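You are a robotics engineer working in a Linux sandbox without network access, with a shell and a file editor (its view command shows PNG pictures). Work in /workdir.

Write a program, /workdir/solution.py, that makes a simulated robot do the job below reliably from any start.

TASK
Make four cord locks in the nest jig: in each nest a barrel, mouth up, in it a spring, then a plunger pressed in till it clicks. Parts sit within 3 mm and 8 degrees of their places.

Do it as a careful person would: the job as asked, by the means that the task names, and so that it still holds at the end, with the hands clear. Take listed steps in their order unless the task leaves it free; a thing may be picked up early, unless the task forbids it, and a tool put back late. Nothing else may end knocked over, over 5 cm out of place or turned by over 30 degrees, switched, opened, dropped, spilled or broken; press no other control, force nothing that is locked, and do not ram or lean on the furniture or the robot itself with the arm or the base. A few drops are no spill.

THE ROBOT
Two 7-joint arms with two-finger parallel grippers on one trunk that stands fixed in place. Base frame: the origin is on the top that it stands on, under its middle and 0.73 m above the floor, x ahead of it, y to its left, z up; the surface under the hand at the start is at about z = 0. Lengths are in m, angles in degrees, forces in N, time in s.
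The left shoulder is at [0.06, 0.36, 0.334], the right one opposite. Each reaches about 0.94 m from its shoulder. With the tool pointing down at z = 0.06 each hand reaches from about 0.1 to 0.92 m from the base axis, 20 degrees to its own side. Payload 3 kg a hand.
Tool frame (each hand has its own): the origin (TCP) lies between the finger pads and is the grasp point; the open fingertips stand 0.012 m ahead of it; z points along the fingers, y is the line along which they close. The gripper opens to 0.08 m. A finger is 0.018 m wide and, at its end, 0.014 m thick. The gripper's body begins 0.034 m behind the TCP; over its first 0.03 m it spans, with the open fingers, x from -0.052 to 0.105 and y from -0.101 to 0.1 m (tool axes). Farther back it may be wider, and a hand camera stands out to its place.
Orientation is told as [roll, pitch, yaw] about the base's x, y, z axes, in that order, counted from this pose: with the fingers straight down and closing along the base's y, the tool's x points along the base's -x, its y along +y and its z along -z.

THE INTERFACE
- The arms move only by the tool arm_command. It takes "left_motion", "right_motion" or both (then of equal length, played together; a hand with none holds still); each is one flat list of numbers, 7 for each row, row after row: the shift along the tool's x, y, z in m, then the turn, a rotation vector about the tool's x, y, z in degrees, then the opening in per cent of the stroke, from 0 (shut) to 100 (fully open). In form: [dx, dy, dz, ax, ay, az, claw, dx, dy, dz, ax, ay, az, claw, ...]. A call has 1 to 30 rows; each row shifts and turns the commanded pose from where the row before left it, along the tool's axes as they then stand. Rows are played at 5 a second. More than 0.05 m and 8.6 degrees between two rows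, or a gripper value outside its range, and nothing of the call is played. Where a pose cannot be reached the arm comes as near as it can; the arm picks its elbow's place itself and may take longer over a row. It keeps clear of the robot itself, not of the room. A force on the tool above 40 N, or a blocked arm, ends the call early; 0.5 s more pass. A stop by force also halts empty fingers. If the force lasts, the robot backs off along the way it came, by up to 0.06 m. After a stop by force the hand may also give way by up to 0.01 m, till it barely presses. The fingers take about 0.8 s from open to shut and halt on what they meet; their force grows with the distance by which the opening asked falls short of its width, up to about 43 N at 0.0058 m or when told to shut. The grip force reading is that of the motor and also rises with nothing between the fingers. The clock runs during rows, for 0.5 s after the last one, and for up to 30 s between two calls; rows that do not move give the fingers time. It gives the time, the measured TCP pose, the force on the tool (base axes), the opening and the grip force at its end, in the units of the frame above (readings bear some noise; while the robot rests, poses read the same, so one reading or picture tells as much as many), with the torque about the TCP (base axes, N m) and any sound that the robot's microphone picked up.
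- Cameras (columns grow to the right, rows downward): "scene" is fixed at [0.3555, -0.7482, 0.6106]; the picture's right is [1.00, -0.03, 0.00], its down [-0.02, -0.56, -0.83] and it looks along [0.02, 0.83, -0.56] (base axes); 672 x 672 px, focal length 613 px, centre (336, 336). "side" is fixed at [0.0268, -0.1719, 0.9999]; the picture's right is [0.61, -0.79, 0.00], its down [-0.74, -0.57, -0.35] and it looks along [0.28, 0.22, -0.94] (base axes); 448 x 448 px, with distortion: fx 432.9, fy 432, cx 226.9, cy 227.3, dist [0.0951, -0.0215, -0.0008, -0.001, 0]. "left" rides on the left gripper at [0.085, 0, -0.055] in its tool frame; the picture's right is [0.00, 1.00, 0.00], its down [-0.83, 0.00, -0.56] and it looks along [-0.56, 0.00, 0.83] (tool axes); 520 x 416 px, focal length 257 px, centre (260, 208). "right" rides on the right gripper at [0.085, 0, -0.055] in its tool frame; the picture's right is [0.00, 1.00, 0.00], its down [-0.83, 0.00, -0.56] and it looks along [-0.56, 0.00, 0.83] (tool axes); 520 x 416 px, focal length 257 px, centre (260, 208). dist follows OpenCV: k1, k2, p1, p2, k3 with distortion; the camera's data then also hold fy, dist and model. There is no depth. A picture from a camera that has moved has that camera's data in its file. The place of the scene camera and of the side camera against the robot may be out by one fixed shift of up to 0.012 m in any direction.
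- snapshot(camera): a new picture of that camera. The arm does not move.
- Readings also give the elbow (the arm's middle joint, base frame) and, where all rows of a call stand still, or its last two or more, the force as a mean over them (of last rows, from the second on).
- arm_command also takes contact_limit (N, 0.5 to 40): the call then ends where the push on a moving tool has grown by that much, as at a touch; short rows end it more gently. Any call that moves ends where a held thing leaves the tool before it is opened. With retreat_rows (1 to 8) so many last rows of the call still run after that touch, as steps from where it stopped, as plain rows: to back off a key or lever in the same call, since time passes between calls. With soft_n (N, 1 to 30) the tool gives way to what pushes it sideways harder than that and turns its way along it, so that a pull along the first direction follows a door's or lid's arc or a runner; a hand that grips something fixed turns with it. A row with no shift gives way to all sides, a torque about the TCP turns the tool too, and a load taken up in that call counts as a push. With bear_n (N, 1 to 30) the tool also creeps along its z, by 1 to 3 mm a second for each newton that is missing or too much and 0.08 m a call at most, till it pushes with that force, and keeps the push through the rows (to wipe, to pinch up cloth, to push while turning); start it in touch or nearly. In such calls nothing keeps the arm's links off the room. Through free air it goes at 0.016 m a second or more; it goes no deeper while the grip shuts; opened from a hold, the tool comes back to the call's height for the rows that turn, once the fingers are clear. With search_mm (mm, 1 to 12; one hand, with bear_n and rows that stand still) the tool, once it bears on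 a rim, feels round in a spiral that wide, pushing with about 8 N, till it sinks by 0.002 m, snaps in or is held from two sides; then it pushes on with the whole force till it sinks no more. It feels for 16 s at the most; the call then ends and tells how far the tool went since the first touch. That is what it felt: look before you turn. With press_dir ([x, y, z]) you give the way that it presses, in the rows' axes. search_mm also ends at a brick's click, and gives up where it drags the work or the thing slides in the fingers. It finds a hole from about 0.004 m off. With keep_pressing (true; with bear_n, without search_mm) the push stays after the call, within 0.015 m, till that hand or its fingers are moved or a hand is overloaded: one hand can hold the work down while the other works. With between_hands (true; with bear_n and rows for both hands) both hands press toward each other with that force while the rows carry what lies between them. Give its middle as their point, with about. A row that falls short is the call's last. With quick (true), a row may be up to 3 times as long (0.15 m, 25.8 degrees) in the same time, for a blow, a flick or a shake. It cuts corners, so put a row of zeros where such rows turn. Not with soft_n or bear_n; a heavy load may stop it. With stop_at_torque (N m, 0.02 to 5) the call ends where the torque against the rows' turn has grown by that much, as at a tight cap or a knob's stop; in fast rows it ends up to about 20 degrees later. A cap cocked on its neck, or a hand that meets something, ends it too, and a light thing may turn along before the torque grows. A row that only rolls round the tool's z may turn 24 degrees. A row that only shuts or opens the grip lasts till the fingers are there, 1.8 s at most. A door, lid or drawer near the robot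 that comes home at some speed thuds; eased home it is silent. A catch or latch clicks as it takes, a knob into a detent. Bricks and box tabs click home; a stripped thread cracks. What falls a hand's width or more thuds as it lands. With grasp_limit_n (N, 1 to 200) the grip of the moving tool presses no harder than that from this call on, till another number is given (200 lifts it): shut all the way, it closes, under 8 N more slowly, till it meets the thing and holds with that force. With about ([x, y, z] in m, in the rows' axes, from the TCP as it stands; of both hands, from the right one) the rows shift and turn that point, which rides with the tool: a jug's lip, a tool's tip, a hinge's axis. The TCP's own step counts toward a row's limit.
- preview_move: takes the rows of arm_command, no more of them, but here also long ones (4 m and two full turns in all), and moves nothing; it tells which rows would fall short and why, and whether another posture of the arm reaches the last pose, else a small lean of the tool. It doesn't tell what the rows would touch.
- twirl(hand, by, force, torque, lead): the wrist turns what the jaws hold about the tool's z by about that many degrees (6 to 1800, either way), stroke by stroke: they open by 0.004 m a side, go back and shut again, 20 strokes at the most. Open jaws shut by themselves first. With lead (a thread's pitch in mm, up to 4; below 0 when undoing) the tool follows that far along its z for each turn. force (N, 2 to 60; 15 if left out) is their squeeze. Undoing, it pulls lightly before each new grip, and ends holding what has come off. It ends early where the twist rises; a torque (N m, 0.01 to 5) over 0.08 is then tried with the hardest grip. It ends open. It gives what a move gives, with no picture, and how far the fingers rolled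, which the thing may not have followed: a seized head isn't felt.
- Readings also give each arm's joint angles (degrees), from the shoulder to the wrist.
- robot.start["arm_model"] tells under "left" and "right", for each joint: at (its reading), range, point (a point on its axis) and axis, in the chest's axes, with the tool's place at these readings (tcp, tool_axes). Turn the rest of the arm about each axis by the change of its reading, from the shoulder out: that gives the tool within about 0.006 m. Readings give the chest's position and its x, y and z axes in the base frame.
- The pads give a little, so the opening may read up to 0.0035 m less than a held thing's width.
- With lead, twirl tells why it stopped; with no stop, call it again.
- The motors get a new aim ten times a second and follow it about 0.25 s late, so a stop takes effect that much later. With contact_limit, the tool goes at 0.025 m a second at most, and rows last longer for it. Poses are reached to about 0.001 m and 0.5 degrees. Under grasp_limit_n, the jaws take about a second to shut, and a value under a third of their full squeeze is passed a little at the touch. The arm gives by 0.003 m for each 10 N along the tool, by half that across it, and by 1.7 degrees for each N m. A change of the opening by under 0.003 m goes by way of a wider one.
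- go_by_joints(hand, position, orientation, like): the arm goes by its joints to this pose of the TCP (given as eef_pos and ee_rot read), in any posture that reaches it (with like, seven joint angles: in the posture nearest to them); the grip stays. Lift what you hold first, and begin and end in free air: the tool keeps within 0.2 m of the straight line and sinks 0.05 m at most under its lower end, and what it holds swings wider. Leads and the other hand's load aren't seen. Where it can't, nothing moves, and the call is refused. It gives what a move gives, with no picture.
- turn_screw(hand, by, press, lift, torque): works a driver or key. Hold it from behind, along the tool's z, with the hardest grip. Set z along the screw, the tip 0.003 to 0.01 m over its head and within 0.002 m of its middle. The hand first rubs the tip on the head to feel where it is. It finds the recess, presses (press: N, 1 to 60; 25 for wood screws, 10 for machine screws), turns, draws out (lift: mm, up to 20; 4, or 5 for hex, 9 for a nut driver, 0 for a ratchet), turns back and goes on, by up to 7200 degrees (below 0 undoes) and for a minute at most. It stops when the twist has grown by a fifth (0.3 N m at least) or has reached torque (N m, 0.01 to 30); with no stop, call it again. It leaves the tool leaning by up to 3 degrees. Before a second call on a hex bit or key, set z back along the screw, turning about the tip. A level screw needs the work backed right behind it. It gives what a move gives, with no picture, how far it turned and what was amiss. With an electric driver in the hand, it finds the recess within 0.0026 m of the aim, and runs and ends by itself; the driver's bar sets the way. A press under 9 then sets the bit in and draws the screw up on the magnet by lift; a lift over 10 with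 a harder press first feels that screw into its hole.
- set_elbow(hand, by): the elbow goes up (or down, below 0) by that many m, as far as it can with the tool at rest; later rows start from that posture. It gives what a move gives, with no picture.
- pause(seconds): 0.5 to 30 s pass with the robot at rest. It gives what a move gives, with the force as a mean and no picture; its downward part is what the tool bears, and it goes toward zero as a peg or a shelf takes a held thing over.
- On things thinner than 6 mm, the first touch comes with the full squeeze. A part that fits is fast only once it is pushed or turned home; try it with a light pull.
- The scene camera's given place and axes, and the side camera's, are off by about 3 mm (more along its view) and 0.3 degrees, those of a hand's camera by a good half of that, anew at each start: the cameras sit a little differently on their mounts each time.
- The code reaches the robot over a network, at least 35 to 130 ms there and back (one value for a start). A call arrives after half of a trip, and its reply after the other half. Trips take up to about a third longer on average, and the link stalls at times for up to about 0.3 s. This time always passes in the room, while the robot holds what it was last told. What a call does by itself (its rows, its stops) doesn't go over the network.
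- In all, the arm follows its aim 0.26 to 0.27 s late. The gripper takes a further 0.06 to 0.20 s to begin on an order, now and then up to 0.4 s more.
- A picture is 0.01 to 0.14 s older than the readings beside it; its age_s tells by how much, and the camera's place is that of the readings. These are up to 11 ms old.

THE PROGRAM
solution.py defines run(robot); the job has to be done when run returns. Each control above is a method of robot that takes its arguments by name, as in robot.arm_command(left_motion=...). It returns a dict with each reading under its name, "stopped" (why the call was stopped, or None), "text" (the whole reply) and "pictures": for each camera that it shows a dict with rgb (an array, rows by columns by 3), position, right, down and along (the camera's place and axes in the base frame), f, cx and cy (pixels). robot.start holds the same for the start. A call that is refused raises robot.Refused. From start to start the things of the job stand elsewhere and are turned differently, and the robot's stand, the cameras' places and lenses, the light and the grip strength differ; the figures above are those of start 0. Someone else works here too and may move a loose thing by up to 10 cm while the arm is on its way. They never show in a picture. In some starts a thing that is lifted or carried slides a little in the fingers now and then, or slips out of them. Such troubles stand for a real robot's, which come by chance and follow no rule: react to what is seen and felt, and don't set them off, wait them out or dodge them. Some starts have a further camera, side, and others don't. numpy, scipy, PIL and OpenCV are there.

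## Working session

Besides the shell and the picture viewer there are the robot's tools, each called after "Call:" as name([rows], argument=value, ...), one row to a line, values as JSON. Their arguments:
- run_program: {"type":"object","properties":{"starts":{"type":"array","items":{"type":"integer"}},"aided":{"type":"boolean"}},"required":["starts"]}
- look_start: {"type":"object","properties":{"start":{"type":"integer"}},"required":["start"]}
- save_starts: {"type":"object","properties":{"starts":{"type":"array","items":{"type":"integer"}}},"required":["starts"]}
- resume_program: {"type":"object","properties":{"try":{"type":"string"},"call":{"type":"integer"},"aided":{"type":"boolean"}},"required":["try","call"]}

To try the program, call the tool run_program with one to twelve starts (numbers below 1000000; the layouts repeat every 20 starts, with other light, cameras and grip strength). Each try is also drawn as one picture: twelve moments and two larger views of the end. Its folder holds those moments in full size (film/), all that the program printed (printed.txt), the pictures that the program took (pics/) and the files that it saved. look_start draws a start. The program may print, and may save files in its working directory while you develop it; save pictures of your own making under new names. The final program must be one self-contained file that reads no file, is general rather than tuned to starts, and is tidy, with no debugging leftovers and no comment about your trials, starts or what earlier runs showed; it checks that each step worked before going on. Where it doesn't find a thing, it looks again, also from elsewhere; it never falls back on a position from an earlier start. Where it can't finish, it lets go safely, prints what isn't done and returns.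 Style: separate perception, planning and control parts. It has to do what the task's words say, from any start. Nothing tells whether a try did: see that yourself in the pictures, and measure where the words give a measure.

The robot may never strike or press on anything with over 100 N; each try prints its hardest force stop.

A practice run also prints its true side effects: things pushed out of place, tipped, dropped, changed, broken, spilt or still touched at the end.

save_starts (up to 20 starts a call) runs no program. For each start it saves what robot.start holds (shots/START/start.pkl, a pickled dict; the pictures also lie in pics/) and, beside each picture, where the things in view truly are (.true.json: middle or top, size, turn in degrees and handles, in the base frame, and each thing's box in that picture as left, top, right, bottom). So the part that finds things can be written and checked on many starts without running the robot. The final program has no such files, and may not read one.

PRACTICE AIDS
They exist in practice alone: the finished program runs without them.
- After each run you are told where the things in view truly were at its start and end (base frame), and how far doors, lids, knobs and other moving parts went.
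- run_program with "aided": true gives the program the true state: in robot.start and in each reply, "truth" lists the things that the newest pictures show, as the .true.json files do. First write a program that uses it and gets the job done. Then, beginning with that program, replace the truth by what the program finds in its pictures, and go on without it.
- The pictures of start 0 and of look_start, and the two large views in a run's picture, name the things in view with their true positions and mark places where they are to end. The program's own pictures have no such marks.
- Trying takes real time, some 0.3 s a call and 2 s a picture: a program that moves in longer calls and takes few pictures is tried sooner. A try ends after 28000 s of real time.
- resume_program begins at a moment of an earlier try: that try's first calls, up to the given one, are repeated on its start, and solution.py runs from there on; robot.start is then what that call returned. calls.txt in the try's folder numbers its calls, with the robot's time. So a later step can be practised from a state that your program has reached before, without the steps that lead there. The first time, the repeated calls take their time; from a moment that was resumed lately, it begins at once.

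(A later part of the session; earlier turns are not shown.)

```bash
cd /workdir && cat src/12_parts.py src/13_scene.py src/14_close.py
```

```text
# ---- The parts ------------------------------------------------------------------------

@dataclass(frozen=True)
class Shape:
    """A solid of revolution made of convex pieces, each a list of (radius, height) circles."""
    name: str
    pieces: tuple

    @cached_property
    def height(self):
        return self.pieces[-1][-1][1]

    @cached_property
    def radius(self):
        return max(radius for piece in self.pieces for radius, _ in piece)

    @cached_property
    def hulls(self):
        return [np.vstack([radius * RING + (height - self.height / 2) * UP
                           for radius, height in piece]) for piece in self.pieces]


RING = circle(20)
BARREL = Shape("barrel", (((0.0075, 0), (0.0108, 0.0035), (0.0127, 0.009), (0.0127, 0.0125),
                           (0.0103, 0.019), (0.008, 0.023)),))
SPRING = Shape("spring", (((0.005, 0), (0.005, 0.014)),))
PLUNGER = Shape("plunger", (((0.0047, 0), (0.0057, 0.0015), (0.0057, 0.012)),
                            ((0.0088, 0.012), (0.0088, 0.018), (0.008, 0.019))))
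THUMB_NUT = Shape("thumb nut", (((0.015, 0), (0.015, 0.015)),))
BLACK_SHAPES = (BARREL, PLUNGER, THUMB_NUT)
CONVINCING_QUALITY = {BARREL: 0.8, SPRING: 0.0, PLUNGER: 0.8, THUMB_NUT: 0.5}
BORE_RADIUS = 0.007


@dataclass(frozen=True, eq=False)
class Part:
    """A part's place. Its axis points from foot to head; score and quality rate the match."""
    shape: Shape
    centre: np.ndarray
    axis: np.ndarray
    score: float = 0.0
    quality: float = 0.0

    @staticmethod
    def standing(shape, foot):
        return Part(shape, foot + shape.height / 2 * UP, UP)

    @cached_property
    def frame(self):
        side = unit(np.cross(self.axis, UP if abs(self.axis[2]) < 0.9 else [1.0, 0, 0]))
        return Pose(self.centre, np.column_stack([side, np.cross(self.axis, side), self.axis]))

    @cached_property
    def hulls(self):
        return [self.frame.outward(hull) for hull in self.shape.hulls]

    @property
    def points(self):
        return np.vstack(self.hulls)

    @property
    def tilt(self):
        return angle_between(self.axis, UP)

    @property
    def convincing(self):
        return self.quality > CONVINCING_QUALITY[self.shape]

    def at(self, height):
        """The point of the axis at a height above the part's foot."""
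        return self.centre + (height - self.shape.height / 2) * self.axis

    def seen_from(self, pose):
        return replace(self, centre=pose.inward(self.centre), axis=self.axis @ pose.R)

    def carried_by(self, pose):
        return replace(self, centre=pose.outward(self.centre), axis=pose.R @ self.axis)

    def points_at(self, eye):
        return (eye - self.centre) @ self.axis > 0

    def faces(self, eye):
        """The outlines that show from a point, as sets of corners, the farthest first."""
        ahead = self.points_at(eye)
        if self.shape is BARREL:
            end = self.frame.outward(BORE_RADIUS * RING + (ahead - 0.5) * BARREL.height * UP)
            return self.hulls + [end] * int(((eye - end[0]) @ self.axis > 0) == ahead)
        if self.shape is SPRING:
            return self.hulls + [self.frame.outward(0.004 * RING + end * SPRING.height * UP)
                                 for end in (-0.5, 0.5)]
        return [face for hull in self.hulls[::1 if ahead else -1]
                for face in (hull, hull[-len(RING):] if ahead else hull[:len(RING)])]


LYING_AXES = [direction(90, heading) for heading in range(0, 360, 45)]
SLANTED_AXES = [direction(tilt, heading) for tilt in (30, 60, 135) for heading in range(20, 360, 45)]
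RESTING_AXES = {BARREL: [UP, -UP, *LYING_AXES], PLUNGER: [UP, -UP, *LYING_AXES],
                SPRING: [UP, *LYING_AXES[:4]], THUMB_NUT: [UP]}
EDGE_WORTH = 0.002


def edge_directions(image, faint):
    """Vectors at twice each edge's angle, about 1 long where its slope is well above faint."""
    down, right = np.gradient(image)
    energy = right ** 2 + down ** 2
    scale = (energy + blur(energy, 2.0)) / 2 + faint ** 2
    return (right ** 2 - down ** 2) / scale, 2 * right * down / scale


def drawn_edges(covers):
    """The edges of faces that are drawn one over another."""
    drawing = np.zeros_like(covers[0])
    for shade, cover in zip((1, 2, -1, 1), covers):
        drawing += cover * (shade - drawing)
    return edge_directions(drawing, 0.3)


def correlate(terms):
    return sum(cv2.filter2D(np.float32(evidence), -1, template, borderType=cv2.BORDER_CONSTANT)
               for evidence, template in terms)


class Patch:
    """The evidence in one view round one spot, against which outlines are matched."""

    def __init__(self, view, spot, usable, nests=()):
        self.view, self.eye = view, view.eye
        self.pixel = float(self.eye.inward(spot)[2] / view.focal)
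        half = int(0.036 / self.pixel)
        self.corner = view.project(spot).round() - half
        steps = np.arange(2 * half + 1)
        self.pixels = np.dstack(np.meshgrid(steps, steps)) + self.corner
        self.usable = sample(usable, self.pixels)
        self.in_nest = sample(view.stencil([nest + NEST_RADIUS * RING for nest in nests]), self.pixels)

    def cut(self, image):
        return sample(image, self.pixels) * self.usable

    @cached_property
    def plastic(self):
        """A nest is dark by itself, so plastic has to be darker there."""
        darker = np.clip((self.view.darkness - 1.0) / 0.2, -1, 1)
        return np.where(self.in_nest > 0.5, self.cut(darker), self.cut(self.view.plastic))

    @cached_property
    def edges(self):
        off_rims = 1 - cv2.morphologyEx(self.in_nest, cv2.MORPH_GRADIENT, disc(2))
        light = blur(np.log(sample(self.view.grey, self.pixels) + 10), 0.7)
        weight = cv2.erode(self.usable, disc(1)) * off_rims * (EDGE_WORTH / self.pixel)
        return [layer * weight for layer in edge_directions(light, 0.025)]

    @cached_property
    def bore(self):
        """Evidence of a barrel's bore, which is darker than the plastic round it."""
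        shade = -np.log(sample(self.view.grey, self.pixels) + 10)
        near = np.linalg.norm(self.pixels - self.pixels.mean((0, 1)), axis=2) * self.pixel < 0.016
        body = shade[near & (self.plastic >= min(0.5, self.plastic[near].max()))]
        return np.clip((shade - np.percentile(body, 40) - 0.1) / 0.1, -1, 2) * self.usable

    @cached_property
    def wire(self):
        return self.cut(self.view.wire)

    @property
    def thin_lines(self):
        light, bar = np.log(sample(self.view.grey, self.pixels) + 30), np.ones((7, 1))
        return blur(cv2.morphologyEx(light, cv2.MORPH_CLOSE, bar)
                    - cv2.morphologyEx(light, cv2.MORPH_OPEN, bar), 1.2)

    def covers(self, part):
        """The share of each pixel that each of a part's faces covers, with its centre in the middle."""
        fine, middle = 4, self.view.project(part.centre)
        outlines = [self.view.project(face) - middle for face in part.faces(self.eye.p)]
        half = int(np.abs(np.vstack(outlines)).max()) + 3
        size, covers = 2 * half + 1, []
        for outline in outlines:
            canvas = np.zeros((size * fine, size * fine), np.uint8)
            corners = np.round(((outline + half + 0.5) * fine - 0.5) * 16).astype(np.int32)
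            cv2.fillConvexPoly(canvas, cv2.convexHull(corners), 255, shift=4)
            covers.append(cv2.resize(canvas, (size, size), interpolation=cv2.INTER_AREA))
        return np.float32(covers) / 255

    def scores(self, part, by_bore):
        """The evidence (m2) that a part covers, for each pixel as its centre; and its seen area."""
        covers = self.covers(part)
        outline = covers.max(0)
        if part.shape is SPRING:
            outline -= covers[1:].min(0)
            terms = [(self.wire, outline)]
        else:
            terms = [(self.plastic, outline), *zip(self.edges, drawn_edges(covers))]
        if by_bore and part.points_at(self.eye.p):
            terms += [(self.bore, mouth) for mouth in covers[1:]]
        middle = self.view.project(part.centre) - self.corner
        seen = (cv2.getRectSubPix(self.usable, outline.shape, middle.tolist()) * outline).sum()
        return correlate(terms) * self.pixel ** 2, seen * self.pixel ** 2

    def outline_quality(self, part):
        """How well a part's edges alone match, within a few pixels of its place."""
        covers = self.covers(part)
        scores = cv2.dilate(correlate(zip(self.edges, drawn_edges(covers))), disc(0.0015 / self.pixel))
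        middle = self.view.project(part.centre) - self.corner
        return sample(scores, middle[None, None]).item() / covers.max(0).sum()


def best_match(parts):
    return max(parts, key=lambda part: part.score)


class Matcher:
    """Fits parts to what several views show round one spot.

    by_bore is for a part that is known to be a barrel: its dark bore then tells its attitude.
    """
    LATTICE = box_corners(*[np.linspace(-1, 1, 7)] * 3)

    def __init__(self, views, spot, ground, others=(), by_bore=False):
        ignore = [hull for other in others for hull in other.hulls]
        self.spot, self.ground, self.by_bore = spot, ground, by_bore
        nests = ground.jig.nests()
        self.patches = [Patch(view, spot, view.unobstructed & ~view.stencil(ignore, grow=2), nests)
                        for view in views]
        self.weights = np.array([1 / patch.pixel for patch in self.patches])
        self.weights /= self.weights.sum()

    def place(self, part, reach):
        """Shifts a part, by about reach at most, to where it matches best and rests on the ground."""
        maps, areas = zip(*(patch.scores(part, self.by_bore) for patch in self.patches))
        centre = part.centre
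        for zoom in (1, 4, 16):
            if zoom < 16:
                limits = self.ground.resting_heights(replace(part, centre=centre))
            trials = np.r_[centre[:2], np.clip(centre[2], *limits)] + self.LATTICE * reach / zoom
            trials[:, 2] = np.clip(trials[:, 2], *limits)
            scores = self.weights @ [
                cv2.remap(scores, np.float32(patch.view.project(trials[None]) - patch.corner), None,
                          cv2.INTER_LANCZOS4)[0] for patch, scores in zip(self.patches, maps)]
            centre = trials[scores.argmax()]
        area = max(self.weights @ areas, part.shape.radius ** 2)
        return Part(part.shape, centre, part.axis, scores.max(), scores.max() / area)

    def best(self, shape, axes, centre=None, reach=0.006):
        centre = self.spot if centre is None else centre
        return best_match(self.place(Part(shape, centre, axis), reach) for axis in axes)

    def best_at_rest(self, shapes, centre=None):
        """The shape that both explains most of the evidence and is best filled by it."""
        return max((self.best(shape, RESTING_AXES[shape], centre) for shape in shapes),
                   key=lambda part: part.score * abs(part.quality))

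    def refine(self, part, level=False):
        """Turns and shifts a part to the nearest best match; its axis may be kept level."""
        part = self.place(part, 0.002)
        for step in np.radians([16, 10, 6, 3]):
            axes = unit((part.axis + step * circle(5) @ part.frame.R.T) * [1, 1, not level])
            part = best_match([part, self.best(part.shape, axes, part.centre, 0.002)])
        return part


# ---- What else stands on the bench ----------------------------------------------------

FLAT_TOP, TRAY_FLOOR, TRAY_RIM_WIDTH, HOLDER_HOLE_FLOOR = 0.011, 0.004, 0.009, 0.006
PRESS_ROD_TOP, TALLEST = 0.14, 0.28
WORK_AREA = box_corners((0.02, 0.7), (-0.54, 0.52), (0.0,))


def find_flats(views):
    """The corners of the red tray and of the wooden holder, by name."""
    grid = bench_grid(FLAT_TOP - 0.003)
    blue, red = median_of_views([view.look_up(view.hue, grid) for view in views], 2).transpose(2, 0, 1)
    flats = {}
    for name, mask in (("tray", red > 0.4), ("holder", (red > 0.1) & (blue < -0.11))):
        labels, count = ndimage.label(cv2.morphologyEx(np.uint8(mask), cv2.MORPH_OPEN, disc(3)))
        for label in range(1, count + 1):
            box = cv2.minAreaRect(grid[labels == label][:, :2].copy())
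            if 0.07 < min(box[1]) < 0.125 and 0.13 < max(box[1]) < 0.185:
                flats[name] = np.array([[*xy, z] for xy in cv2.boxPoints(box) for z in (0, FLAT_TOP)])
    return flats


class Ground:
    """The surfaces on which parts rest: the bench, the jig, the tray and the holder."""

    def __init__(self, jig, flats):
        self.jig, self.flats = jig, flats
        flanges, block = (footprint(hull) for hull in jig.hulls())
        self.heights = np.zeros(block.shape, np.float32)
        for corners in flats.values():
            self.heights[footprint(corners)] = FLAT_TOP
        if "tray" in flats:
            floor = cv2.erode(np.uint8(footprint(flats["tray"])), disc(TRAY_RIM_WIDTH / CELL))
            self.heights[floor > 0] = TRAY_FLOOR
        self.heights[flanges], self.heights[block] = JIG_FLANGE_TOP, JIG_TOP
        for nest in jig.nests():
            self.heights[footprint(nest + (NEST_RADIUS - CELL) * RING)] = NEST_FLOOR
        hollowed = np.where(flanges & ~block, np.float32(0.003), self.heights)
        if "holder" in flats:
            hollowed[footprint(flats["holder"])] = HOLDER_HOLE_FLOOR
        heaped = np.where(self.heights == np.float32(NEST_FLOOR), np.float32(BARREL_TOP), self.heights)
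        self.bounds = cv2.erode(hollowed, disc(3)), cv2.dilate(heaped, disc(1))

    @property
    def hulls(self):
        return (*self.jig.hulls(), *self.flats.values())

    def resting_heights(self, part):
        """The lowest and the highest that a part's centre can be when it rests where it is."""
        points = part.points
        cells = cells_of(points)
        return [part.centre[2] + (bound[cells] - points[:, 2]).max() for bound in self.bounds]


def likely_spots(views, images, clutter, levels, size):
    """Spots of about that size, off the clutter, where most views agree on the evidence."""
    grids = np.array([bench_grid(z, size / 2) for z in levels])
    votes = np.array([blur(median_of_views([view.look_up(image, grid, view.unobstructed)
                                            for view, image in zip(views, images)], 2), 1.3)
                      for grid in grids])
    cluttered = (distance_to(clutter < 0.02) * CELL > 0.025) & ~footprint(0.14 * RING)
    votes *= (footprint(WORK_AREA) & ~cluttered)[cells_of(grids)]
    labels, count = ndimage.label((votes == cv2.dilate(votes.max(0), disc(4))) & (votes > 0.1))
    peaks = ndimage.maximum_position(votes, labels, range(1, count + 1))
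    return [grids[peak].astype(float) for peak in sorted(peaks, key=lambda peak: -votes[peak])[:40]]


def find_parts(views, scene):
    """The parts that a scene does not hold yet, and the thumb nuts that look like them."""
    found = []
    for shapes, evidence, levels, size, least_quality in (
            (BLACK_SHAPES, "plastic", (0.011, 0.02, 0.03, 0.04), 0.006, 0.5),
            ([SPRING], "wire", (0.007, 0.014, 0.021, 0.033), 0.004, -0.1)):
        known = [hull for part in scene.parts() + found for hull in part.hulls]
        images = [np.where(view.stencil(known, grow=2), np.float32(-0.2), getattr(view, evidence))
                  for view in views]
        for spot in likely_spots(views, images, scene.clutter, levels, size):
            others, showing = scene.parts() + found, views_of(spot, views)
            if len(showing) < 2 or any(np.linalg.norm(spot - p.centre) < p.shape.radius for p in others):
                continue
            part = Matcher(showing, spot, scene.ground, others).best_at_rest(shapes)
            if part.quality > least_quality:
                found.append(part)
    return found


def carve_heights(views, parts):
    """An upper bound on the height of all but these parts, for each cell of the bench's grid.

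    A point is free where views see the bench, or a known low thing, through it.
    """
    hulls = [hull for part in parts for hull in part.hulls]
    masks = []
    for view in views:
        unknown = ~(view.bare | view.stencil([*view.low_things, *hulls], grow=3))
        masks.append(np.dstack([view.bare, unknown, unknown & ~view.large_things()]))
    heights, standing, beside = np.float32(0), True, False
    for z in np.arange(0.01, TALLEST, 0.01):
        grid = bench_grid(z, 2 * CELL) + np.float32([CELL / 2, CELL / 2, 0])
        looks = np.array([view.look_up(mask, grid) for view, mask in zip(views, masks)])
        seen = np.isfinite(looks[..., 0]).sum(0)
        bare, unknown, narrow = (looks > [0.8, 0.2, 0.2]).sum(0).transpose(2, 0, 1)
        standing = (standing | beside & (seen >= 3)) & (unknown >= 0.8 * seen)
        if z < 0.12:
            # Shiny things mirror the bench in their sides and show only their tops.
            standing |= (narrow >= 3) & (bare <= 0.2 * unknown) & (unknown >= 0.5 * seen)
        heights = np.where(standing, np.float32(z + 0.005), heights)
        # A thing may lean out over its own foot.
        beside = (distance_to(standing) <= 3) & (heights > 0) & (z > 0.08)
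    return ndimage.grey_opening(heights, 2).repeat(2, 0).repeat(2, 1)


def map_clutter(views, parts):
    """The clutter's heights, with an allowance for what the views cannot make out."""
    heights, grid = carve_heights(views, parts), bench_grid(0.015)
    # Few views reach the tops of tall things, so these are widened and carried on to the rear.
    tops = heights * ((heights > 0.15) & (grid[..., 0] > 0.25))
    tops = cv2.dilate(tops, np.ones((15, 37)), anchor=(18, 14)) * (distance_to(heights > 0) * CELL < 0.005)
    # The green press base carries thin rods.
    green = median_of_views([view.look_up(view.hue[..., 1], grid) for view in views], 2) < -0.25
    rods = PRESS_ROD_TOP * (distance_to(distance_to(green) * CELL > 0.014) * CELL > 0.04)
    # The outermost cells stand for all that lies beyond them.
    heights[:, [0, -1]] = TALLEST
    return np.float32(np.max([heights, tops, rods], 0))


# ---- Close looks ----------------------------------------------------------------------

ASSEMBLY = (BARREL, SPRING, PLUNGER)
SEATS = {BARREL: NEST_FLOOR, SPRING: 0.0105, PLUNGER: 0.024}
BARREL_TOP = NEST_FLOOR + BARREL.height
# A nest's stage is the number of parts in it, and one more once the plunger has clicked.
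UNPRESSED, FINISHED = 3, 4


def seated(shape, nest):
    return Part.standing(shape, np.r_[nest[:2], SEATS[shape]])


@dataclass
class Scene:
    """All that is known of the bench."""
    ground: Ground
    clutter: np.ndarray
    loose: list
    stages: list

    @property
    def nests(self):
        return self.ground.jig.nests()

    def parts(self, but=None):
        fitted = [seated(shape, nest) for nest, stage in zip(self.nests, self.stages)
                  for shape in ASSEMBLY[:stage]]
        return [part for part in self.loose if part is not but] + fitted


def identify(views, guess, scene):
    """The kind, place and attitude of the part that close views show near a guess."""
    matcher = Matcher(views, guess.centre, scene.ground, scene.parts(but=guess))
    centre = matcher.place(guess, 0.012).centre
    rest = matcher.best_at_rest([SPRING] if guess.shape is SPRING else BLACK_SHAPES, centre)
    if rest.shape is BARREL:
        matcher = Matcher(views, rest.centre, scene.ground, scene.parts(but=guess), by_bore=True)
        rest = matcher.best_at_rest([BARREL])
    rest = matcher.refine(rest, rest.shape is SPRING) if rest.tilt == 90 else matcher.place(rest, 0.002)
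    free = matcher.refine(matcher.best(rest.shape, LYING_AXES + SLANTED_AXES, rest.centre, 0.004))
    # A barrel is round enough to rest in any attitude; the other parts seldom lean.
    better = free.score > rest.score * (1.0 if rest.shape is BARREL else 1.1)
    return free if better and angle_between(free.axis, rest.axis) > 18 else rest


def relocate(views, part, scene):
    matcher = Matcher(views, part.centre, scene.ground, scene.parts(but=part))
    return matcher.place(part, reach=np.array([0.005, 0.005, 0.0]))


def count_in_nest(view, nest, load=None):
    """How many parts a view shows in a nest; None if it has no good sight of that."""
    barrel, spring, plunger = (seated(shape, nest) for shape in ASSEMBLY)
    top = barrel.at(BARREL.height)
    slant = angle_between(unit(view.eye.p - top), UP)
    outline = view.stencil([barrel.centre + 0.9 * (barrel.points - barrel.centre)])
    hidden = ~view.clear | view.stencil(load.carried_by(view.tool).hulls if load else [], grow=4)
    if (slant > 44 or view.pixel_size(top) > 0.001 or hidden[outline].any()
            or sample(~hidden, view.project(barrel.points[None])).min() < 1):
        return None
    grey, mouth = view.grey, view.stencil([top + 0.8 * BORE_RADIUS * RING])
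    body = grey[outline & ~view.stencil([top + BORE_RADIUS * RING], grow=1)]
    steel = np.percentile(sample(grey, view.project(nest + 0.021 * RING[None])), 75)
    if np.percentile(grey[mouth], 10) > 0.65 * np.median(body):
        patch = Patch(view, plunger.centre, view.clear, [nest])
        if np.median(body) < 0.43 * steel and patch.outline_quality(plunger) > 0.45:
            return 3
        return 0
    if np.percentile(body, 75) > 0.43 * steel:
        return 0
    # The barrel has some play, so the darkest of several places is taken to miss its bright rim.
    coils = np.argwhere(mouth & view.stencil(spring.hulls))[:, ::-1]
    shifts = view.project(top + 0.001 * RING) - view.project(top)
    shine = sample(grey, coils + shifts[:, None]).mean(1).min() / np.median(body) - 0.38
    if abs(shine) < 0.014 * (slant - 29):
        return None
    return 2 if shine > 0 else 1


def count_by_vote(views, nest):
    counts = [count for view in views if (count := count_in_nest(view, nest)) is not None]
    return max(counts, key=counts.count, default=None)


def barrel_is_upright(views, nest, ground):
    matcher = Matcher(views, seated(BARREL, nest).centre, ground, by_bore=True)
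    return matcher.best(BARREL, RESTING_AXES[BARREL] + SLANTED_AXES, reach=0.002).tilt == 0


def sag(views, load):
    """How far a held part seems to have slid toward the fingertips, seen against several backgrounds."""
    view = views[-1]
    part = load.carried_by(view.tool)
    patches = [Patch(replace(view, picture={**view.picture, "rgb": other.picture["rgb"]}),
                     part.centre, view.clear) for other in views]
    patch = patches[-1]
    if load.shape is SPRING:
        lines = np.min([other.thin_lines for other in patches], 0)
        usual = np.median(lines[sample(view.stencil(part.hulls), patch.pixels) > 0]) + 1e-3
        terms = [(np.clip(2 * lines / usual - 1, -1, 0.7) * patch.usable, np.max(patch.covers(part), 0))]
    else:
        terms = zip(np.mean([other.edges for other in patches], 0), drawn_edges(patch.covers(part)))
    drops = np.linspace(-0.005, 0.006, 45)
    pixels = view.project(part.centre + drops[None, :, None] * view.tool.R[:, 2]) - patch.corner
    return drops[sample(correlate(terms), pixels).argmax()]
```

```bash
cd /workdir && cat src/24_task.py src/30_arm.py
```

```text
# ---- The order of work, and the choice of arm -----------------------------------------

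TRIMS = (0.0, 0.004, 0.008)
STANDING_TILTS, LYING_TILTS = [0, 5, 9, 13], [96, 103, 110]


class Planner:
    """Decides what is done next and how. Its methods give None where they find no way."""

    def __init__(self, scene, arms):
        self.scene, self.arms = scene, arms
        self.space = cache(lambda trim: Space(scene.ground, scene.clutter, trim))

    def navigator(self, arm, trim=0.0):
        other, = (other for other in self.arms if other is not arm)
        return Navigator(arm.kinematics, other.kinematics, self.space(trim), self.scene.parts(), arm.mishaps)

    def part_in_the_way(self):
        return next((part for part in self.scene.loose if part.shape in ASSEMBLY and any(
            apart(part.centre, nest) < 0.02 and stage == 0
            for nest, stage in zip(self.scene.nests, self.scene.stages))), None)

    def likeliest(self, shape, trouble_spots):
        """The loose part that looks most like a shape; those that gave trouble come later."""
        def promise(part):
            return part.quality * 0.85 ** sum(apart(part.centre, spot) < 0.015 for spot in trouble_spots)

        return max((part for part in self.scene.loose if part.shape is shape), key=promise, default=None)

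    def leg(self, arm, start, end):
        routes = (self.navigator(arm, trim).route(start, end, arm.width) for trim in TRIMS)
        return next(filter(None, routes), None)

    def route(self, arm, end):
        """The stances of a way to an end: directly, or else back along the trail and by the park."""
        if direct := self.leg(arm, arm.stance, end):
            return direct
        park, back = park_stance(arm.kinematics), arm.trail[::-1]
        if onward := self.leg(arm, park, end):
            for count, stance in enumerate(back):
                if home := self.leg(arm, stance, park):
                    return back[1:count + 1] + home + onward
        return None

    def viewpoints(self, arms, spot, count, slant, taken, distances):
        """The arm that sees a spot best, with its viewpoints."""
        eyes = [view.eye.p for view in taken]
        options = [(arm, self.navigator(arm).viewpoints(spot, arm.posture, count, slant, eyes, distances))
                   for arm in arms]
        return min(options, key=lambda o: sum(reach.cost - 20 for reach in o[1]) + o[0].parked)

    def with_headings(self, goal, part):
        """Finds the headings along which a hand can lean far enough over a goal to stand a part up."""
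        poses = [Pose.leaning(goal.spot + 0.017 * UP, yaw, 50) for yaw in range(0, 360, 15)]
        return replace(goal, headings=frozenset(
            round(reach.pose.roll_pitch_yaw()[2]) % 360
            for arm in self.arms for reach in self.navigator(arm).reaches(poses, 0.035, part)))

    def transfer(self, part, nest):
        """An arm and its plan to bring a part into a nest, or else a step nearer to that.

        A part that doesn't stand upright is turned and put on the bench first; so is one that can
        only be taken in a way in which it can't be fitted. With no nest, the bench is the aim.
        """
        bench = bench_goals(self.space(0.0), self.scene.parts(but=part), part.centre, 3)
        bench = [self.with_headings(goal, part) if part.tilt else goal for goal in bench]
        if nest is not None and part.tilt == 0:
            aim = [nest_goal(self.scene, nest, part.shape)], [0]
        else:
            aim = bench, STANDING_TILTS if part.tilt < 115 else LYING_TILTS
        for trim, (goals, tilts) in itertools.product(TRIMS, (aim, (bench, [part.tilt]))):
            options = [(arm, plan) for arm in self.arms if (plan := plan_transfer(
                self.navigator(arm, trim), arm.posture, part, goals, tilts, fine=trim > 0))]
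            if options:
                return min(options, key=lambda o: o[1].cost + 0.6 * o[0].parked)
        return None

    def way_to_bench(self, arm):
        """A reach and a goal at which an arm can put its load down as it now hangs."""
        lean, opening = arm.aim.roll_pitch_yaw()[1], arm.width + JAW_PLAY
        options = []
        for rank, goal in enumerate(bench_goals(self.space(0.0), self.scene.parts(), arm.aim.p, 9)):
            poses, _ = put_poses(arm.load, lean, goal, opening)
            options += [(reach.cost + 0.3 * (rank + joint_travel(arm.posture, reach.hover.posture)),
                         reach, goal) for reach in self.navigator(arm).reaches(poses, opening)]
        return min(options, key=lambda option: option[0])[1:] if options else None

    def fingertip_press(self, nest):
        """An arm and its reach to just over a plunger's cap, with shut fingers."""
        spot = seated(PLUNGER, self.scene.nests[nest]).at(PLUNGER.height + FINGER_TIP + 0.005)
        poses = [Pose.leaning(spot, yaw, 0) for yaw in range(0, 360, 15)]
        return min(((arm, reach) for arm in self.arms for reach in self.navigator(arm).reaches(poses, 0.0)),
                   key=lambda o: o[1].cost + 0.6 * o[0].parked, default=None)


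# ======================================================================================
# Control
# ======================================================================================

class Setback(Exception):
    """A step did not work out; it is tried again in another way."""


class Surprise(Setback):
    """Things are not as they were last seen; the job goes on after a new survey."""


class Refusal(Setback):
    """A move could not be begun; the arm stands as it stood."""


class Slip(Surprise):
    """A part fell out of the fingers."""


class Arm:
    """One arm with its gripper and camera: sends the commands and keeps the readings.

    aim is the commanded pose, trail lists the stances taken in free air, and load is the part
    held, in the tool's frame.
    """

    def __init__(self, robot, side):
        self.robot, self.side = robot, side
        chest = Pose(np.array(robot.start["chest position"]), np.array(robot.start["chest axes"]).T)
        self.kinematics = Kinematics(robot.start["arm_model"][side], chest)
        self.camera = Camera()
        self.trail, self.mishaps = [], Mishaps()
        self.load, self.parked, self.heard_click = None, False, False
        self._read(robot.start)
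        self._stay()
        self.opening = min(self.width, STROKE)

    @property
    def pose(self):
        return self.reading.shifted(self.camera.error[0])

    @property
    def stance(self):
        return self.trail[-1]

    def _read(self, reply):
        self.reading = Pose.from_reading(reply[f"{self.side}_eef_pos"], reply[f"{self.side}_ee_rot"])
        self.posture = np.radians(reply[f"{self.side}_joint angles"])
        self.width = reply[f"{self.side}_gripper_width"]
        self.heard_click |= bool(re.search(r"^heard.*(snap|click)", reply["text"], re.MULTILINE))

    def _stay(self):
        self.aim = self.pose
        self.trail.append(Stance(self.pose, self.posture))

    def _send(self, control, **arguments):
        try:
            reply = control(**arguments)
        except self.robot.Refused as refusal:
            raise Refusal(f"a move was refused ({refusal})") from None
        self._read(reply)
        return reply

    def _play(self, rows, **options):
        motion = [float(x) for row in rows for x in (*row, 100 * self.opening / STROKE)]
        return self._send(self.robot.arm_command, **{f"{self.side}_motion": motion}, **options)

    def _check(self, reply, touched=False):
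        load = self.load
        if load and (self.width < 1.1 * load.shape.radius or "left the tool" in (reply["stopped"] or "")):
            self.let_go()
            raise Slip(f"the {load.shape.name} slipped out of the fingers")
        if reply["stopped"] and not touched:
            raise Surprise(f"a move ended early ({reply['stopped']})")
        if "out of reach" in reply["text"]:
            raise Setback("a pose was out of reach")

    @contextmanager
    def attempt(self, pose):
        """Lays the blame for a setback on a pose, so that the next plan avoids it."""
        try:
            yield
        except Setback as setback:
            if not isinstance(setback, Slip):
                self.mishaps.poses.append(pose)
            raise

    def swing(self, stance):
        """Goes to a stance by the joints."""
        swing = self.stance.posture, stance.posture
        try:
            reply = self._send(self.robot.go_by_joints, hand=self.side,
                               position=(stance.pose.p - self.camera.error[0]).tolist(),
                               orientation=stance.pose.roll_pitch_yaw().tolist(),
                               like=np.degrees(stance.posture).tolist())
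        except Refusal:
            self.mishaps.swings.append(swing)
            raise
        self.parked = False
        if reply["stopped"]:
            self.mishaps.swings.append(swing)
            self._stay()
        else:
            self.aim = stance.pose
            self.trail.append(stance)
        self._check(reply)

    def slide(self, pose, step=0.02, touch=None):
        """Goes to a pose in a straight line; tells whether a touch of that force ended the move."""
        start, shift = self.aim, pose.p - self.aim.p
        turn = Rotation.from_matrix(start.R.T @ pose.R).as_rotvec()
        count = max(np.linalg.norm(shift) / step, np.degrees(np.linalg.norm(turn)) / 8)
        count = int(np.clip(np.ceil(count), 1, 30))
        axes = [start.R @ Rotation.from_rotvec(turn * i / count).as_matrix() for i in range(count)]
        rows = [[*(shift @ R / count), *np.degrees(turn / count)] for R in axes]
        reply = self._play(rows, **({"contact_limit": touch} if touch else {}))
        if touched := "as much as was asked" in (reply["stopped"] or ""):
            done = (self.pose.p - start.p) @ shift / max(shift @ shift, 1e-12)
            self.aim = Pose(start.p + np.clip(done, 0, 1) * shift, pose.R)
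        else:
            self.aim = self.pose if reply["stopped"] or "out of reach" in reply["text"] else pose
        self._check(reply, touched)
        return touched

    def settle(self, pose, tolerance):
        """Nudges the tool until it reads the given position."""
        for _ in range(6):
            miss = pose.p - self.pose.p
            if np.linalg.norm(miss) > 0.008:
                raise Setback("the hand did not get where it should")
            if np.linalg.norm(miss) < tolerance:
                break
            self.slide(self.aim.shifted(0.75 * miss))

    def retreat(self):
        """Slides back into free air."""
        if np.linalg.norm(self.stance.pose.p - self.aim.p) > 0.001:
            self.slide(self.stance.pose, 0.012)

    def grip(self, opening, squeeze=None):
        self.opening = min(opening, STROKE)
        self._play([np.zeros(6)], **({"grasp_limit_n": squeeze} if squeeze else {}))

    def let_go(self):
        self.load = None
        self.grip(self.width + JAW_PLAY)

    def look(self, ground=None):
        picture = self.robot.snapshot(camera=self.side)["pictures"][self.side]
        return View(picture, self.camera, self.reading, self.width, ground)
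```

```bash
cd /workdir && cat src/31_job.py; cat dev/spy.py
```

```text
SQUEEZES = {BARREL: 20, SPRING: 9, PLUNGER: 30}
HARMLESS_SAG = {BARREL: 0.004, SPRING: 0.0026, PLUNGER: 0.0021}
PRESSES = (8, 18)
MOST_SURVEYS, MOST_STEPS = 10, 60
SEARCH_SPOTS = box_corners((0.18, 0.4), (-0.33, -0.11, 0.11, 0.33), (0.0,))


class Job:
    """Carries the job out, one arm at a time, and checks each step."""

    def __init__(self, robot):
        self.arms = [Arm(robot, side) for side in ("right", "left")]
        self.scene = self.planner = self.way_back = None
        self.stages = [0] * len(NEST_OFFSETS)
        self.survey_views, self.trouble_spots = [], []
        self.surveys = self.vain_surveys = self.regrips = 0

    # ---- Moving and looking ----

    def travel(self, arm, stance):
        """Brings an arm to a stance, with the other one parked; a refused route is planned anew."""
        for other in self.arms:
            if other is not arm:
                self.park(other)
        with arm.attempt(stance.pose):
            for _ in range(3):
                route = self.planner.route(arm, stance) if self.planner else [stance]
                if not route:
                    break
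                with suppress(Refusal):
                    for stop in route:
                        arm.swing(stop)
                    return
            raise Refusal("there is no clear way")

    def park(self, arm):
        if not arm.parked:
            self.travel(arm, park_stance(arm.kinematics))
            arm.parked = True

    def look(self, arm):
        return arm.look(self.scene.ground)

    def look_at(self, spot, count, slant, arms=None, taken=(), distances=VIEW_DISTANCES):
        """Views of a spot from different sides; a viewpoint that can't be reached is replaced."""
        views = []
        for _ in range(3):
            arm, reaches = self.planner.viewpoints(
                arms or self.arms, spot, count - len(views), slant, [*taken, *views], distances)
            with suppress(Refusal):
                for reach in reaches:
                    self.travel(arm, reach.hover)
                    views.append(self.look(arm))
                break
        return views

    def adopt(self, ground, views, loose):
        """Makes these findings the ones to plan with."""
        self.survey_views = views
        self.scene = Scene(ground, None, loose, self.stages)
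        self.scene.clutter = map_clutter(views, self.scene.parts())
        self.planner = Planner(self.scene, self.arms)

    def overview(self):
        views = []
        for arm in self.arms:
            self.park(arm)
        for arm in self.arms:
            arm.grip(0.04)
            for stance in survey_stances(arm.kinematics):
                with suppress(Refusal):
                    arm.swing(stance)
                    views.append(arm.look())
            arm.swing(park_stance(arm.kinematics))
            arm.parked = True
            learn_bench_colour(arm.camera, views)
        return views

    def survey(self):
        """Finds the jig, what is in it, the loose parts and the clutter."""
        self.surveys += 1
        views = self.overview()
        jig = find_jig(views)
        if jig is None:
            raise Surprise("the jig was not found")
        ground = Ground(jig, find_flats(views))
        self.adopt(ground, [view.knowing(ground) for view in views], [])
        middle = jig.nests().mean(0)
        close = [view for arm in self.arms[::-1] for view in self.look_at(middle, 4, 14, [arm])]
        jig, misfit = calibrate(close, jig) if close else (jig, np.inf)
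        if misfit > 0.4:
            raise Surprise("the jig does not look as it should from near")
        ground = Ground(jig, find_flats(views))
        views = [view.knowing(ground) for view in views + close]
        self.take_stock(views[-len(close):], ground)
        bench = Scene(ground, self.scene.clutter, [], self.stages)
        self.adopt(ground, views, find_parts(views, bench))
        self.vain_surveys += 1
        if self.vain_surveys > 1:
            self.adopt(ground, views, find_parts(views + self.search(), bench))

    def search(self):
        """Further views of the bench, at another slant each time."""
        slant = (34, 14, 54)[self.vain_surveys % 3]
        return [view for spot in sorted(SEARCH_SPOTS, key=lambda spot: spot[1])
                for view in self.look_at(spot, 2, slant, distances=VIEW_DISTANCES[1:])]

    def take_stock(self, views, ground):
        """Brings the nests' stages in line with what the views show."""
        for index, nest in enumerate(ground.jig.nests()):
            count, stage = count_by_vote(views, nest), self.stages[index]
            if count not in (None, min(stage, UNPRESSED)) and (stage or barrel_is_upright(views, nest, ground)):
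                self.stages[index] = count

    def examine(self, guess):
        """Looks at a part from near; gives its place and attitude, and the views."""
        views = self.look_at(guess.centre, 2, 34) or self.no_way(f"look at the {guess.shape.name}")
        part = identify(views, guess, self.scene)
        if part.tilt or part.shape is not guess.shape or not part.convincing:
            views += self.look_at(part.centre, 2, 54, taken=views)
            far = views_of(guess.centre, self.survey_views, 3) if len(views) == 1 else []
            part = identify(views + far, guess, self.scene)
        if not part.convincing:
            raise Surprise(f"the {guess.shape.name} is not where it was seen")
        self.scene.loose[self.scene.loose.index(guess)] = part
        return part, views

    def confirm(self, arm, nest, stage):
        """Checks that a nest shows the parts of a stage, if need be from further sides."""
        spot, count = self.scene.nests[nest], min(stage, UNPRESSED)
        if (count_in_nest(self.look(arm), spot) != count
                and count_by_vote(self.look_at(spot + 0.01 * UP, 3, 14), spot) != count):
            raise Surprise(f"the {ASSEMBLY[count - 1].name} does not sit in its place")
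        self.stages[nest] = stage
        self.vain_surveys = self.regrips = 0
        self.forget_mishaps()

    def forget_mishaps(self):
        for arm in self.arms:
            arm.mishaps = Mishaps()

    def no_way(self, deed):
        self.forget_mishaps()
        raise Surprise(f"no way was found to {deed}")

    # ---- Handling parts ----

    def pinpoint(self, arm, part, views):
        """Looks at a part once more, with the camera of the hand that is about to take it."""
        view = self.look(arm)
        seen = relocate([view], part, self.scene)
        if seen.quality < -0.4 or (seen.convincing and apart(seen.centre, part.centre) > 0.004):
            raise Surprise(f"the {part.shape.name} is no longer where it was")
        own = [view] * bool(seen.convincing) + [other for other in views if other.camera is arm.camera]
        return relocate(own or views, part, self.scene)

    def pick_up(self, arm, plan, part, views):
        pinch = plan.grip.pinch
        arm.grip(pinch.opening)
        self.travel(arm, plan.pick.hover)
        with arm.attempt(plan.pick.pose):
            seen = self.pinpoint(arm, part, views)
            pose = plan.pick.pose.shifted((seen.centre - part.centre) * [1, 1, 0])
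            if arm.slide(pose.shifted(0.001 * unit(arm.aim.p - pose.p)), 0.01, touch=5):
                raise Surprise("the hand touched something on its way")
            arm.settle(pose, 0.001)
            arm.grip(0.0, SQUEEZES[part.shape])
            if not pinch.narrowest < arm.width < pinch.widest:
                arm.grip(pinch.opening)
                raise Surprise(f"the fingers did not close on the {part.shape.name}")
        load = seen.seen_from(arm.pose)
        arm.load = replace(load, centre=load.centre * [1, 0, 1])
        self.way_back = plan.pick, goal_under(seen)
        self.scene.loose.remove(part)
        arm.retreat()

    def line_up(self, arm, reach, goal):
        """Brings the load from the hover to just over a goal; gives the way that is left."""
        load = arm.load.carried_by(reach.pose)
        rise = max(goal.rim - load.points[:, 2].min(), 0) + 0.005
        over = reach.pose.shifted(np.r_[(goal.spot - load.centre)[:2], rise])
        with arm.attempt(reach.pose):
            arm.slide(over.shifted(0.001 * UP), 0.012)
            arm.settle(over, 0.0008)
        return rise

    def put_on_bench(self, arm, reach, goal):
        self.travel(arm, reach.hover)
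        rise = self.line_up(arm, reach, goal)
        if arm.slide(arm.aim.shifted(-(rise + 0.0005) * UP), 0.001, touch=3):
            arm.slide(arm.aim.shifted(0.0008 * UP))
        self.scene.loose.append(arm.load.carried_by(arm.pose))
        arm.let_go()
        arm.retreat()

    def approach_nest(self, arm, reach, goal):
        """Lines the load up over its nest, and checks both; gives the way that is left, and the sag."""
        self.travel(arm, reach.hover)
        views = [self.look(arm)]
        count = count_in_nest(views[0], self.scene.nests[goal.nest], arm.load)
        if count not in (None, self.stages[goal.nest]) and not self.regrips:
            self.regrips += 1
            raise Surprise("the nest does not look as it was left")
        rise = self.line_up(arm, reach, goal)
        slid = sag(views + [self.look(arm)], arm.load)
        if abs(slid) > HARMLESS_SAG[arm.load.shape] and self.regrips < 2:
            self.regrips += 1
            raise Setback(f"the {arm.load.shape.name} has slid in the fingers")
        return rise, slid

    def fit(self, arm, reach, goal):
        """Puts the load into its nest, and presses it home if it is a plunger."""
        shape = arm.load.shape
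        rise, slid = self.approach_nest(arm, reach, goal)
        arm.heard_click = False
        touched = arm.slide(arm.aim.shifted(-rise * UP), touch=3)
        if touched and not arm.heard_click and arm.pose.p[2] - reach.pose.p[2] > 0.003 + max(slid, 0):
            arm.mishaps.poses.append(reach.pose)
            raise Surprise(f"the {shape.name} did not go in")
        if shape is PLUNGER:
            self.press(arm, 0.006)
        arm.let_go()
        arm.retreat()
        self.confirm(arm, goal.nest, self.stages[goal.nest] + 1 + (shape is PLUNGER and arm.heard_click))

    def press(self, arm, depth):
        """Presses down, first lightly and then harder, until a click is heard."""
        for force in PRESSES:
            if not arm.heard_click:
                arm.slide(arm.aim.shifted(-depth * UP), 0.002, touch=force)

    def press_with_fingertips(self, nest):
        arm, reach = self.planner.fingertip_press(nest) or self.no_way("press the plunger")
        arm.grip(0.0, SQUEEZES[PLUNGER])
        self.travel(arm, reach.hover)
        arm.heard_click = False
        arm.slide(reach.pose, 0.01, touch=3)
        self.press(arm, 0.012)
        if not arm.heard_click:
            raise Surprise("the plunger did not click")
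        arm.retreat()
        self.confirm(arm, nest, FINISHED)

    def handle(self, guess, nest):
        """Brings a part into a nest, or one step nearer to it."""
        self.trouble_spots.append(guess.centre)
        part, views = self.examine(guess)
        if part.shape is guess.shape:
            arm, plan = self.planner.transfer(part, nest) or self.no_way(f"take the {part.shape.name}")
            self.pick_up(arm, plan, part, views)
            put = self.put_on_bench if plan.goal.nest is None else self.fit
            put(arm, plan.put, plan.goal)
        self.trouble_spots.pop()

    # ---- The job as a whole ----

    def step(self):
        """Does the next thing: all barrels, then all springs, then the plungers. False if none is left."""
        if stray := self.planner.part_in_the_way():
            self.handle(stray, None)
            return True
        for stage, nest in sorted((stage, nest) for nest, stage in enumerate(self.stages) if stage < FINISHED):
            if stage == UNPRESSED:
                self.press_with_fingertips(nest)
                return True
            if part := self.planner.likeliest(ASSEMBLY[stage], self.trouble_spots):
                self.handle(part, nest)
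                return True
        if min(self.stages) < FINISHED and self.vain_surveys < 4:
            raise Surprise(f"a {ASSEMBLY[min(self.stages)].name} is missing")
        return self.final_look()

    def final_look(self):
        """Tells whether the nests turn out to need more work."""
        before = list(self.stages)
        self.take_stock(self.look_at(self.scene.nests.mean(0), 3, 14), self.scene.ground)
        return self.stages != before

    def free_hand(self, arm):
        """Gets a hand out into free air, and anything that it holds safely down."""
        for attempt in range(4):
            with suppress(Setback):
                arm.retreat()
                if arm.load:
                    way = self.planner.way_to_bench(arm) if attempt < 3 else None
                    self.put_on_bench(arm, *(way or self.way_back))
                return
        with suppress(Setback):
            if arm.load:
                arm.slide(arm.aim.shifted(-arm.aim.p[2] * UP), 0.003, touch=3)
            arm.let_go()
            arm.retreat()

    def work(self):
        stale = True
        for _ in range(MOST_STEPS):
            try:
                if stale and self.surveys == MOST_SURVEYS:
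                    return
                if stale:
                    self.survey()
                    stale = False
                if not self.step():
                    return
            except Setback as setback:
                print(f"Setback: {setback}.")
                stale |= isinstance(setback, Surprise)
                for arm in self.arms:
                    self.free_hand(arm)

    def run(self):
        for arm in self.arms:
            with suppress(Setback):
                arm.slide(arm.aim.shifted(max(0, 0.33 - arm.aim.p[2]) * UP))
                arm.slide(park_stance(arm.kinematics).pose, step=0.045)
            with suppress(Setback):
                arm.swing(park_stance(arm.kinematics))
            arm.parked = True
        self.work()
        for arm in self.arms:
            with suppress(Setback):
                self.park(arm)
        lacks = ("no barrel", "no spring", "no plunger", "a plunger that has not clicked")
        undone = [f"nest {nest + 1} has {lacks[stage]}" for nest, stage in enumerate(self.stages)
                  if stage < FINISHED]
        print("Not done: " + "; ".join(undone) + "." if undone else "All four cord locks are made.")


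def run(robot):
    Job(robot).run()


# ---- development wrapper ----
import pickle as _pk, time as _tm
_out = open('out.txt', 'w')
def print(*a):
    _out.write(' '.join(map(str, a)) + '\n'); _out.flush()
    if str(a[0]).startswith(('Not done', 'All four')): __import__('builtins').print(str(a[0])[:110])
class _Spy:
    def __init__(s, robot):
        s._r = robot; s.Refused = robot.Refused; s.start = robot.start; s.n = 0; s.last = robot.start
        s.f = open('shots.pkl', 'wb'); s.truth = robot.start.get('truth'); s.k = 0
        _pk.dump({k: v for k, v in robot.start.items() if k != 'pictures'}, open('start.pkl', 'wb'))
    def __getattr__(s, name):
        def call(**k):
            try:
                r = getattr(s._r, name)(**k)
            except s.Refused as e:
                print('   .', name, 'REFUSED', str(e)[:200], {a: np.round(b, 3).tolist() for a, b in k.items() if a in ('position', 'orientation', 'like')}); raise
            s.n += 1
            if name == 'snapshot':
                c = k['camera']; s.truth = r.get('truth')
                p = dict(r['pictures'][c]); p['rgb'] = cv2.imencode('.png', p['rgb'])[1]
                _pk.dump(dict(n=s.n, side=c, pic=p, truth=r.get('truth'), last={a: b for a, b in s.last.items() if a.startswith(('left_', 'right_'))}), s.f); s.f.flush()
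                print('   .', s.n, 'shot', s.k, c); s.k += 1
            elif 'time' in r:
                s.last = r
                h = k.get('hand') or ('left' if 'left_motion' in k else 'right')
                m = np.reshape(k.get(h + '_motion', [0] * 7), (-1, 7))
                extra = [l[:150] for l in r['text'].split('\n') if not l.startswith(('time', 'left_', 'right_', 'chest', 'head', 'left joints', 'right joints'))]
                what = 'J %s' % np.round(np.array(r[h + '_joint angles']) - k['like']).astype(int) if name == 'go_by_joints' else '%d x %s' % (len(m), (m[:, :3].sum(0) * 1000).round(1))
                print('   .', s.n, 't%.0f' % r['time'], h[0], what, {a: b for a, b in k.items() if a in ('contact_limit', 'grasp_limit_n', 'bear_n', 'search_mm')} or '', '->', np.round(np.array(r[h + '_eef_pos']) * 1000, 1).tolist(), r[h + '_ee_rot'], 'F', r[h + '_wrist_force'], 'w', round(r[h + '_gripper_width'] * 1000, 1), extra or '')
            return r
        return call
def _wrap(owner, name, after):
    f = getattr(owner, name) if owner else globals()[name]
    def g(*a, **k):
        r = f(*a, **k); after(r, *a); return r
    if owner: setattr(owner, name, g)
    else: globals()[name] = g
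def _P(p): return '%s %s %s tilt %.0f q %.2f' % (p.shape.name, p.centre.round(4).tolist(), p.axis.round(3).tolist(), p.tilt, p.quality)
def _adopt(r, job, ground, views, loose):
    if not loose: return
    jig = ground.jig
    print('JIG', [[float(x) for x in (jig.x, jig.y, jig.yaw, 0)], [[a.camera.error.tolist(), [float(x) for x in a.camera.bench_hue], float(a.camera.bench_grey)] for a in job.arms], {k: v.tolist() for k, v in ground.flats.items()}])
    for p in loose: print('found', _P(p))
    print('LOCKS', [min(3, int(x)) for x in job.stages])
    _pk.dump(dict(jig=(jig.x, jig.y, jig.yaw), flats=ground.flats, H=job.scene.clutter, F=[(f.shape.name, f.centre, f.axis) for f in job.scene.parts()]), open('world%d.pkl' % job.surveys, 'wb'))
_wrap(Job, 'adopt', _adopt)
_wrap(None, 'calibrate', lambda r, *a: print('misfit', round(r[1], 3)))
_wrap(None, 'identify', lambda r, v, *a: print('identify', len(v), _P(r)))
_wrap(None, 'relocate', lambda r, v, p, *a: print('relocate', len(v), ((r.centre - p.centre) * 1000).round(1), round(r.quality, 2)))
_wrap(None, 'sag', lambda r, v, l: print('sag', l.shape.name, round(r * 1000, 1)))
_wrap(None, 'count_in_nest', lambda r, v, n, l=None: print('   count', r, n[:2].round(3), 'load' if l else ''))
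_wrap(Job, 'confirm', lambda r, job, *a: print('LOCKS', [min(3, int(x)) for x in job.stages]))
_wrap(Planner, 'transfer', lambda r, s, p, n: print('plan', r and (r[0].side, 'lean', r[1].grip.lean, r[1].grip.pad_x, 'put', r[1].put.pose.roll_pitch_yaw().round().tolist(), r[1].goal.spot.round(3).tolist(), r[1].goal.nest, round(float(r[1].cost), 1))))
_retreat, _let = Arm.retreat, Arm.let_go
def _r2(arm):
    if arm.load is not None and getattr(arm, '_told', None) is not arm.load:
        arm._told = h = arm.load; print('HELD', h.shape.name, h.centre.round(5).tolist(), h.axis.round(4).tolist())
    _retreat(arm)
def _l2(arm): print('RELEASE' if arm.width > .005 else 'EMPTY'); _let(arm)
Arm.retreat, Arm.let_go = _r2, _l2
_run = run
def run(robot):
    np.set_printoptions(suppress=True, precision=4, linewidth=200)
    t = _tm.time(); c = _tm.process_time()
    try:
        _run(_Spy(robot))
    except Exception:
        import traceback; print(traceback.format_exc()); raise
    print('real', round(_tm.time() - t), 'cpu', round(_tm.process_time() - c))
```

```bash
cd /workdir && cat dev/sum.sh dev/story.sh; cat dev/t75.py dev/t75b.py; for r in runs/019_*; do echo == $r; grep -c Setback $r/out.txt; grep Setback $r/out.txt | sort | uniq -c; done
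```

```text
#!/bin/bash
for d in /workdir/runs/$1_*; do echo "== $(basename $d) $(grep -c '^JIG' $d/out.txt) surveys; $(tail -2 $d/out.txt | cut -c1-90 | tr '\n' ' ') refused $(grep -c REFUSED $d/out.txt)"; grep '^Setback' $d/out.txt | cut -c10-${2:-100} | uniq -c | sed 's/^ */  /' | head -${3:-8}; done
#!/bin/bash
# story.sh RUN [from-pattern] [lines]
sed -n "/${2:-ARRANGED}/,\$p" /workdir/runs/$1/out.txt | awk '/shot/{k=$4} /^(identify|plan|Setback|Mess|LAID|NOT LAID|ARRANGED)/{print k, $0} /^LOCKS/{if($0!=p)print k,$0; p=$0}' | sed "s/identify/id/; s/, /,/g; s/'//g; s/Setback://; s/\(0\.[0-9][0-9][0-9]\)[0-9]/\1/g; s/\([[,-]\)0\./\1./g" | cut -c1-100 | head -${3:-30}
"""identify on all collected cases, with the first two views and with all"""
from data import *
part=int(sys.argv[1]); out=[]
for i,o in enumerate(idcases()):
    if i%2!=part: continue
    t=o['true']; tilt=t.get('tilt',0)
    if tilt==0 and o['tname']!='barrel' and i%8>1: continue
    g=o['part']; sc=Scene(o['G'],None,[g],[min(3,l) for l in o['locks']])
    a=identify(o['V'][:2],g,sc); b=identify(o['V'],g,sc) if len(o['V'])>2 else None
    out.append((o['run'],o['k'],o['tname'],tilt,(a.shape.name,a.tilt,a.quality),b and (b.shape.name,b.tilt,b.quality)))
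pickle.dump(out,open(f'/workdir/v/t75_{part}.pk','wb'))
import pickle,numpy as np
R=sum((pickle.load(open(f'/workdir/v/t75_{p}.pk','rb')) for p in (0,1)),[])
for n in ('barrel','spring','plunger'):
    U=[r for r in R if r[2]==n and r[3]==0]
    print(n,'upright',len(U),'q',np.percentile([r[4][2] for r in U],[0,5,25,50,100]).round(2),[(r[0][-3:],r[1],r[4][0],round(r[4][1]),r[5] and round(r[5][1])) for r in U if r[4][1] or r[4][0]!=n])
    print(' '.join('%s/%d T%d: %s%d %.2f'%(r[0][-3:],r[1],r[3],r[4][0][0],r[4][1],r[4][2])+(' > %s%d %.2f;'%(r[5][0][0],r[5][1],r[5][2]) if r[5] else ';') for r in sorted(R,key=lambda r:r[3]) if r[2]==n and r[3]))
== runs/019_start116
2
      1 Setback: the hand touched something on its way.
      1 Setback: there is no clear way.
== runs/019_start121
1
      1 Setback: the plunger slipped out of the fingers.
== runs/019_start127
1
      1 Setback: the barrel slipped out of the fingers.
== runs/019_start128
0
== runs/019_start131
2
      1 Setback: the barrel does not sit in its place.
      1 Setback: the plunger has slid in the fingers.
== runs/019_start133
2
      1 Setback: no way was found to look at the spring.
      1 Setback: the fingers did not close on the barrel.
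== runs/019_start150
2
      1 Setback: the hand touched something on its way.
      1 Setback: there is no clear way.
```

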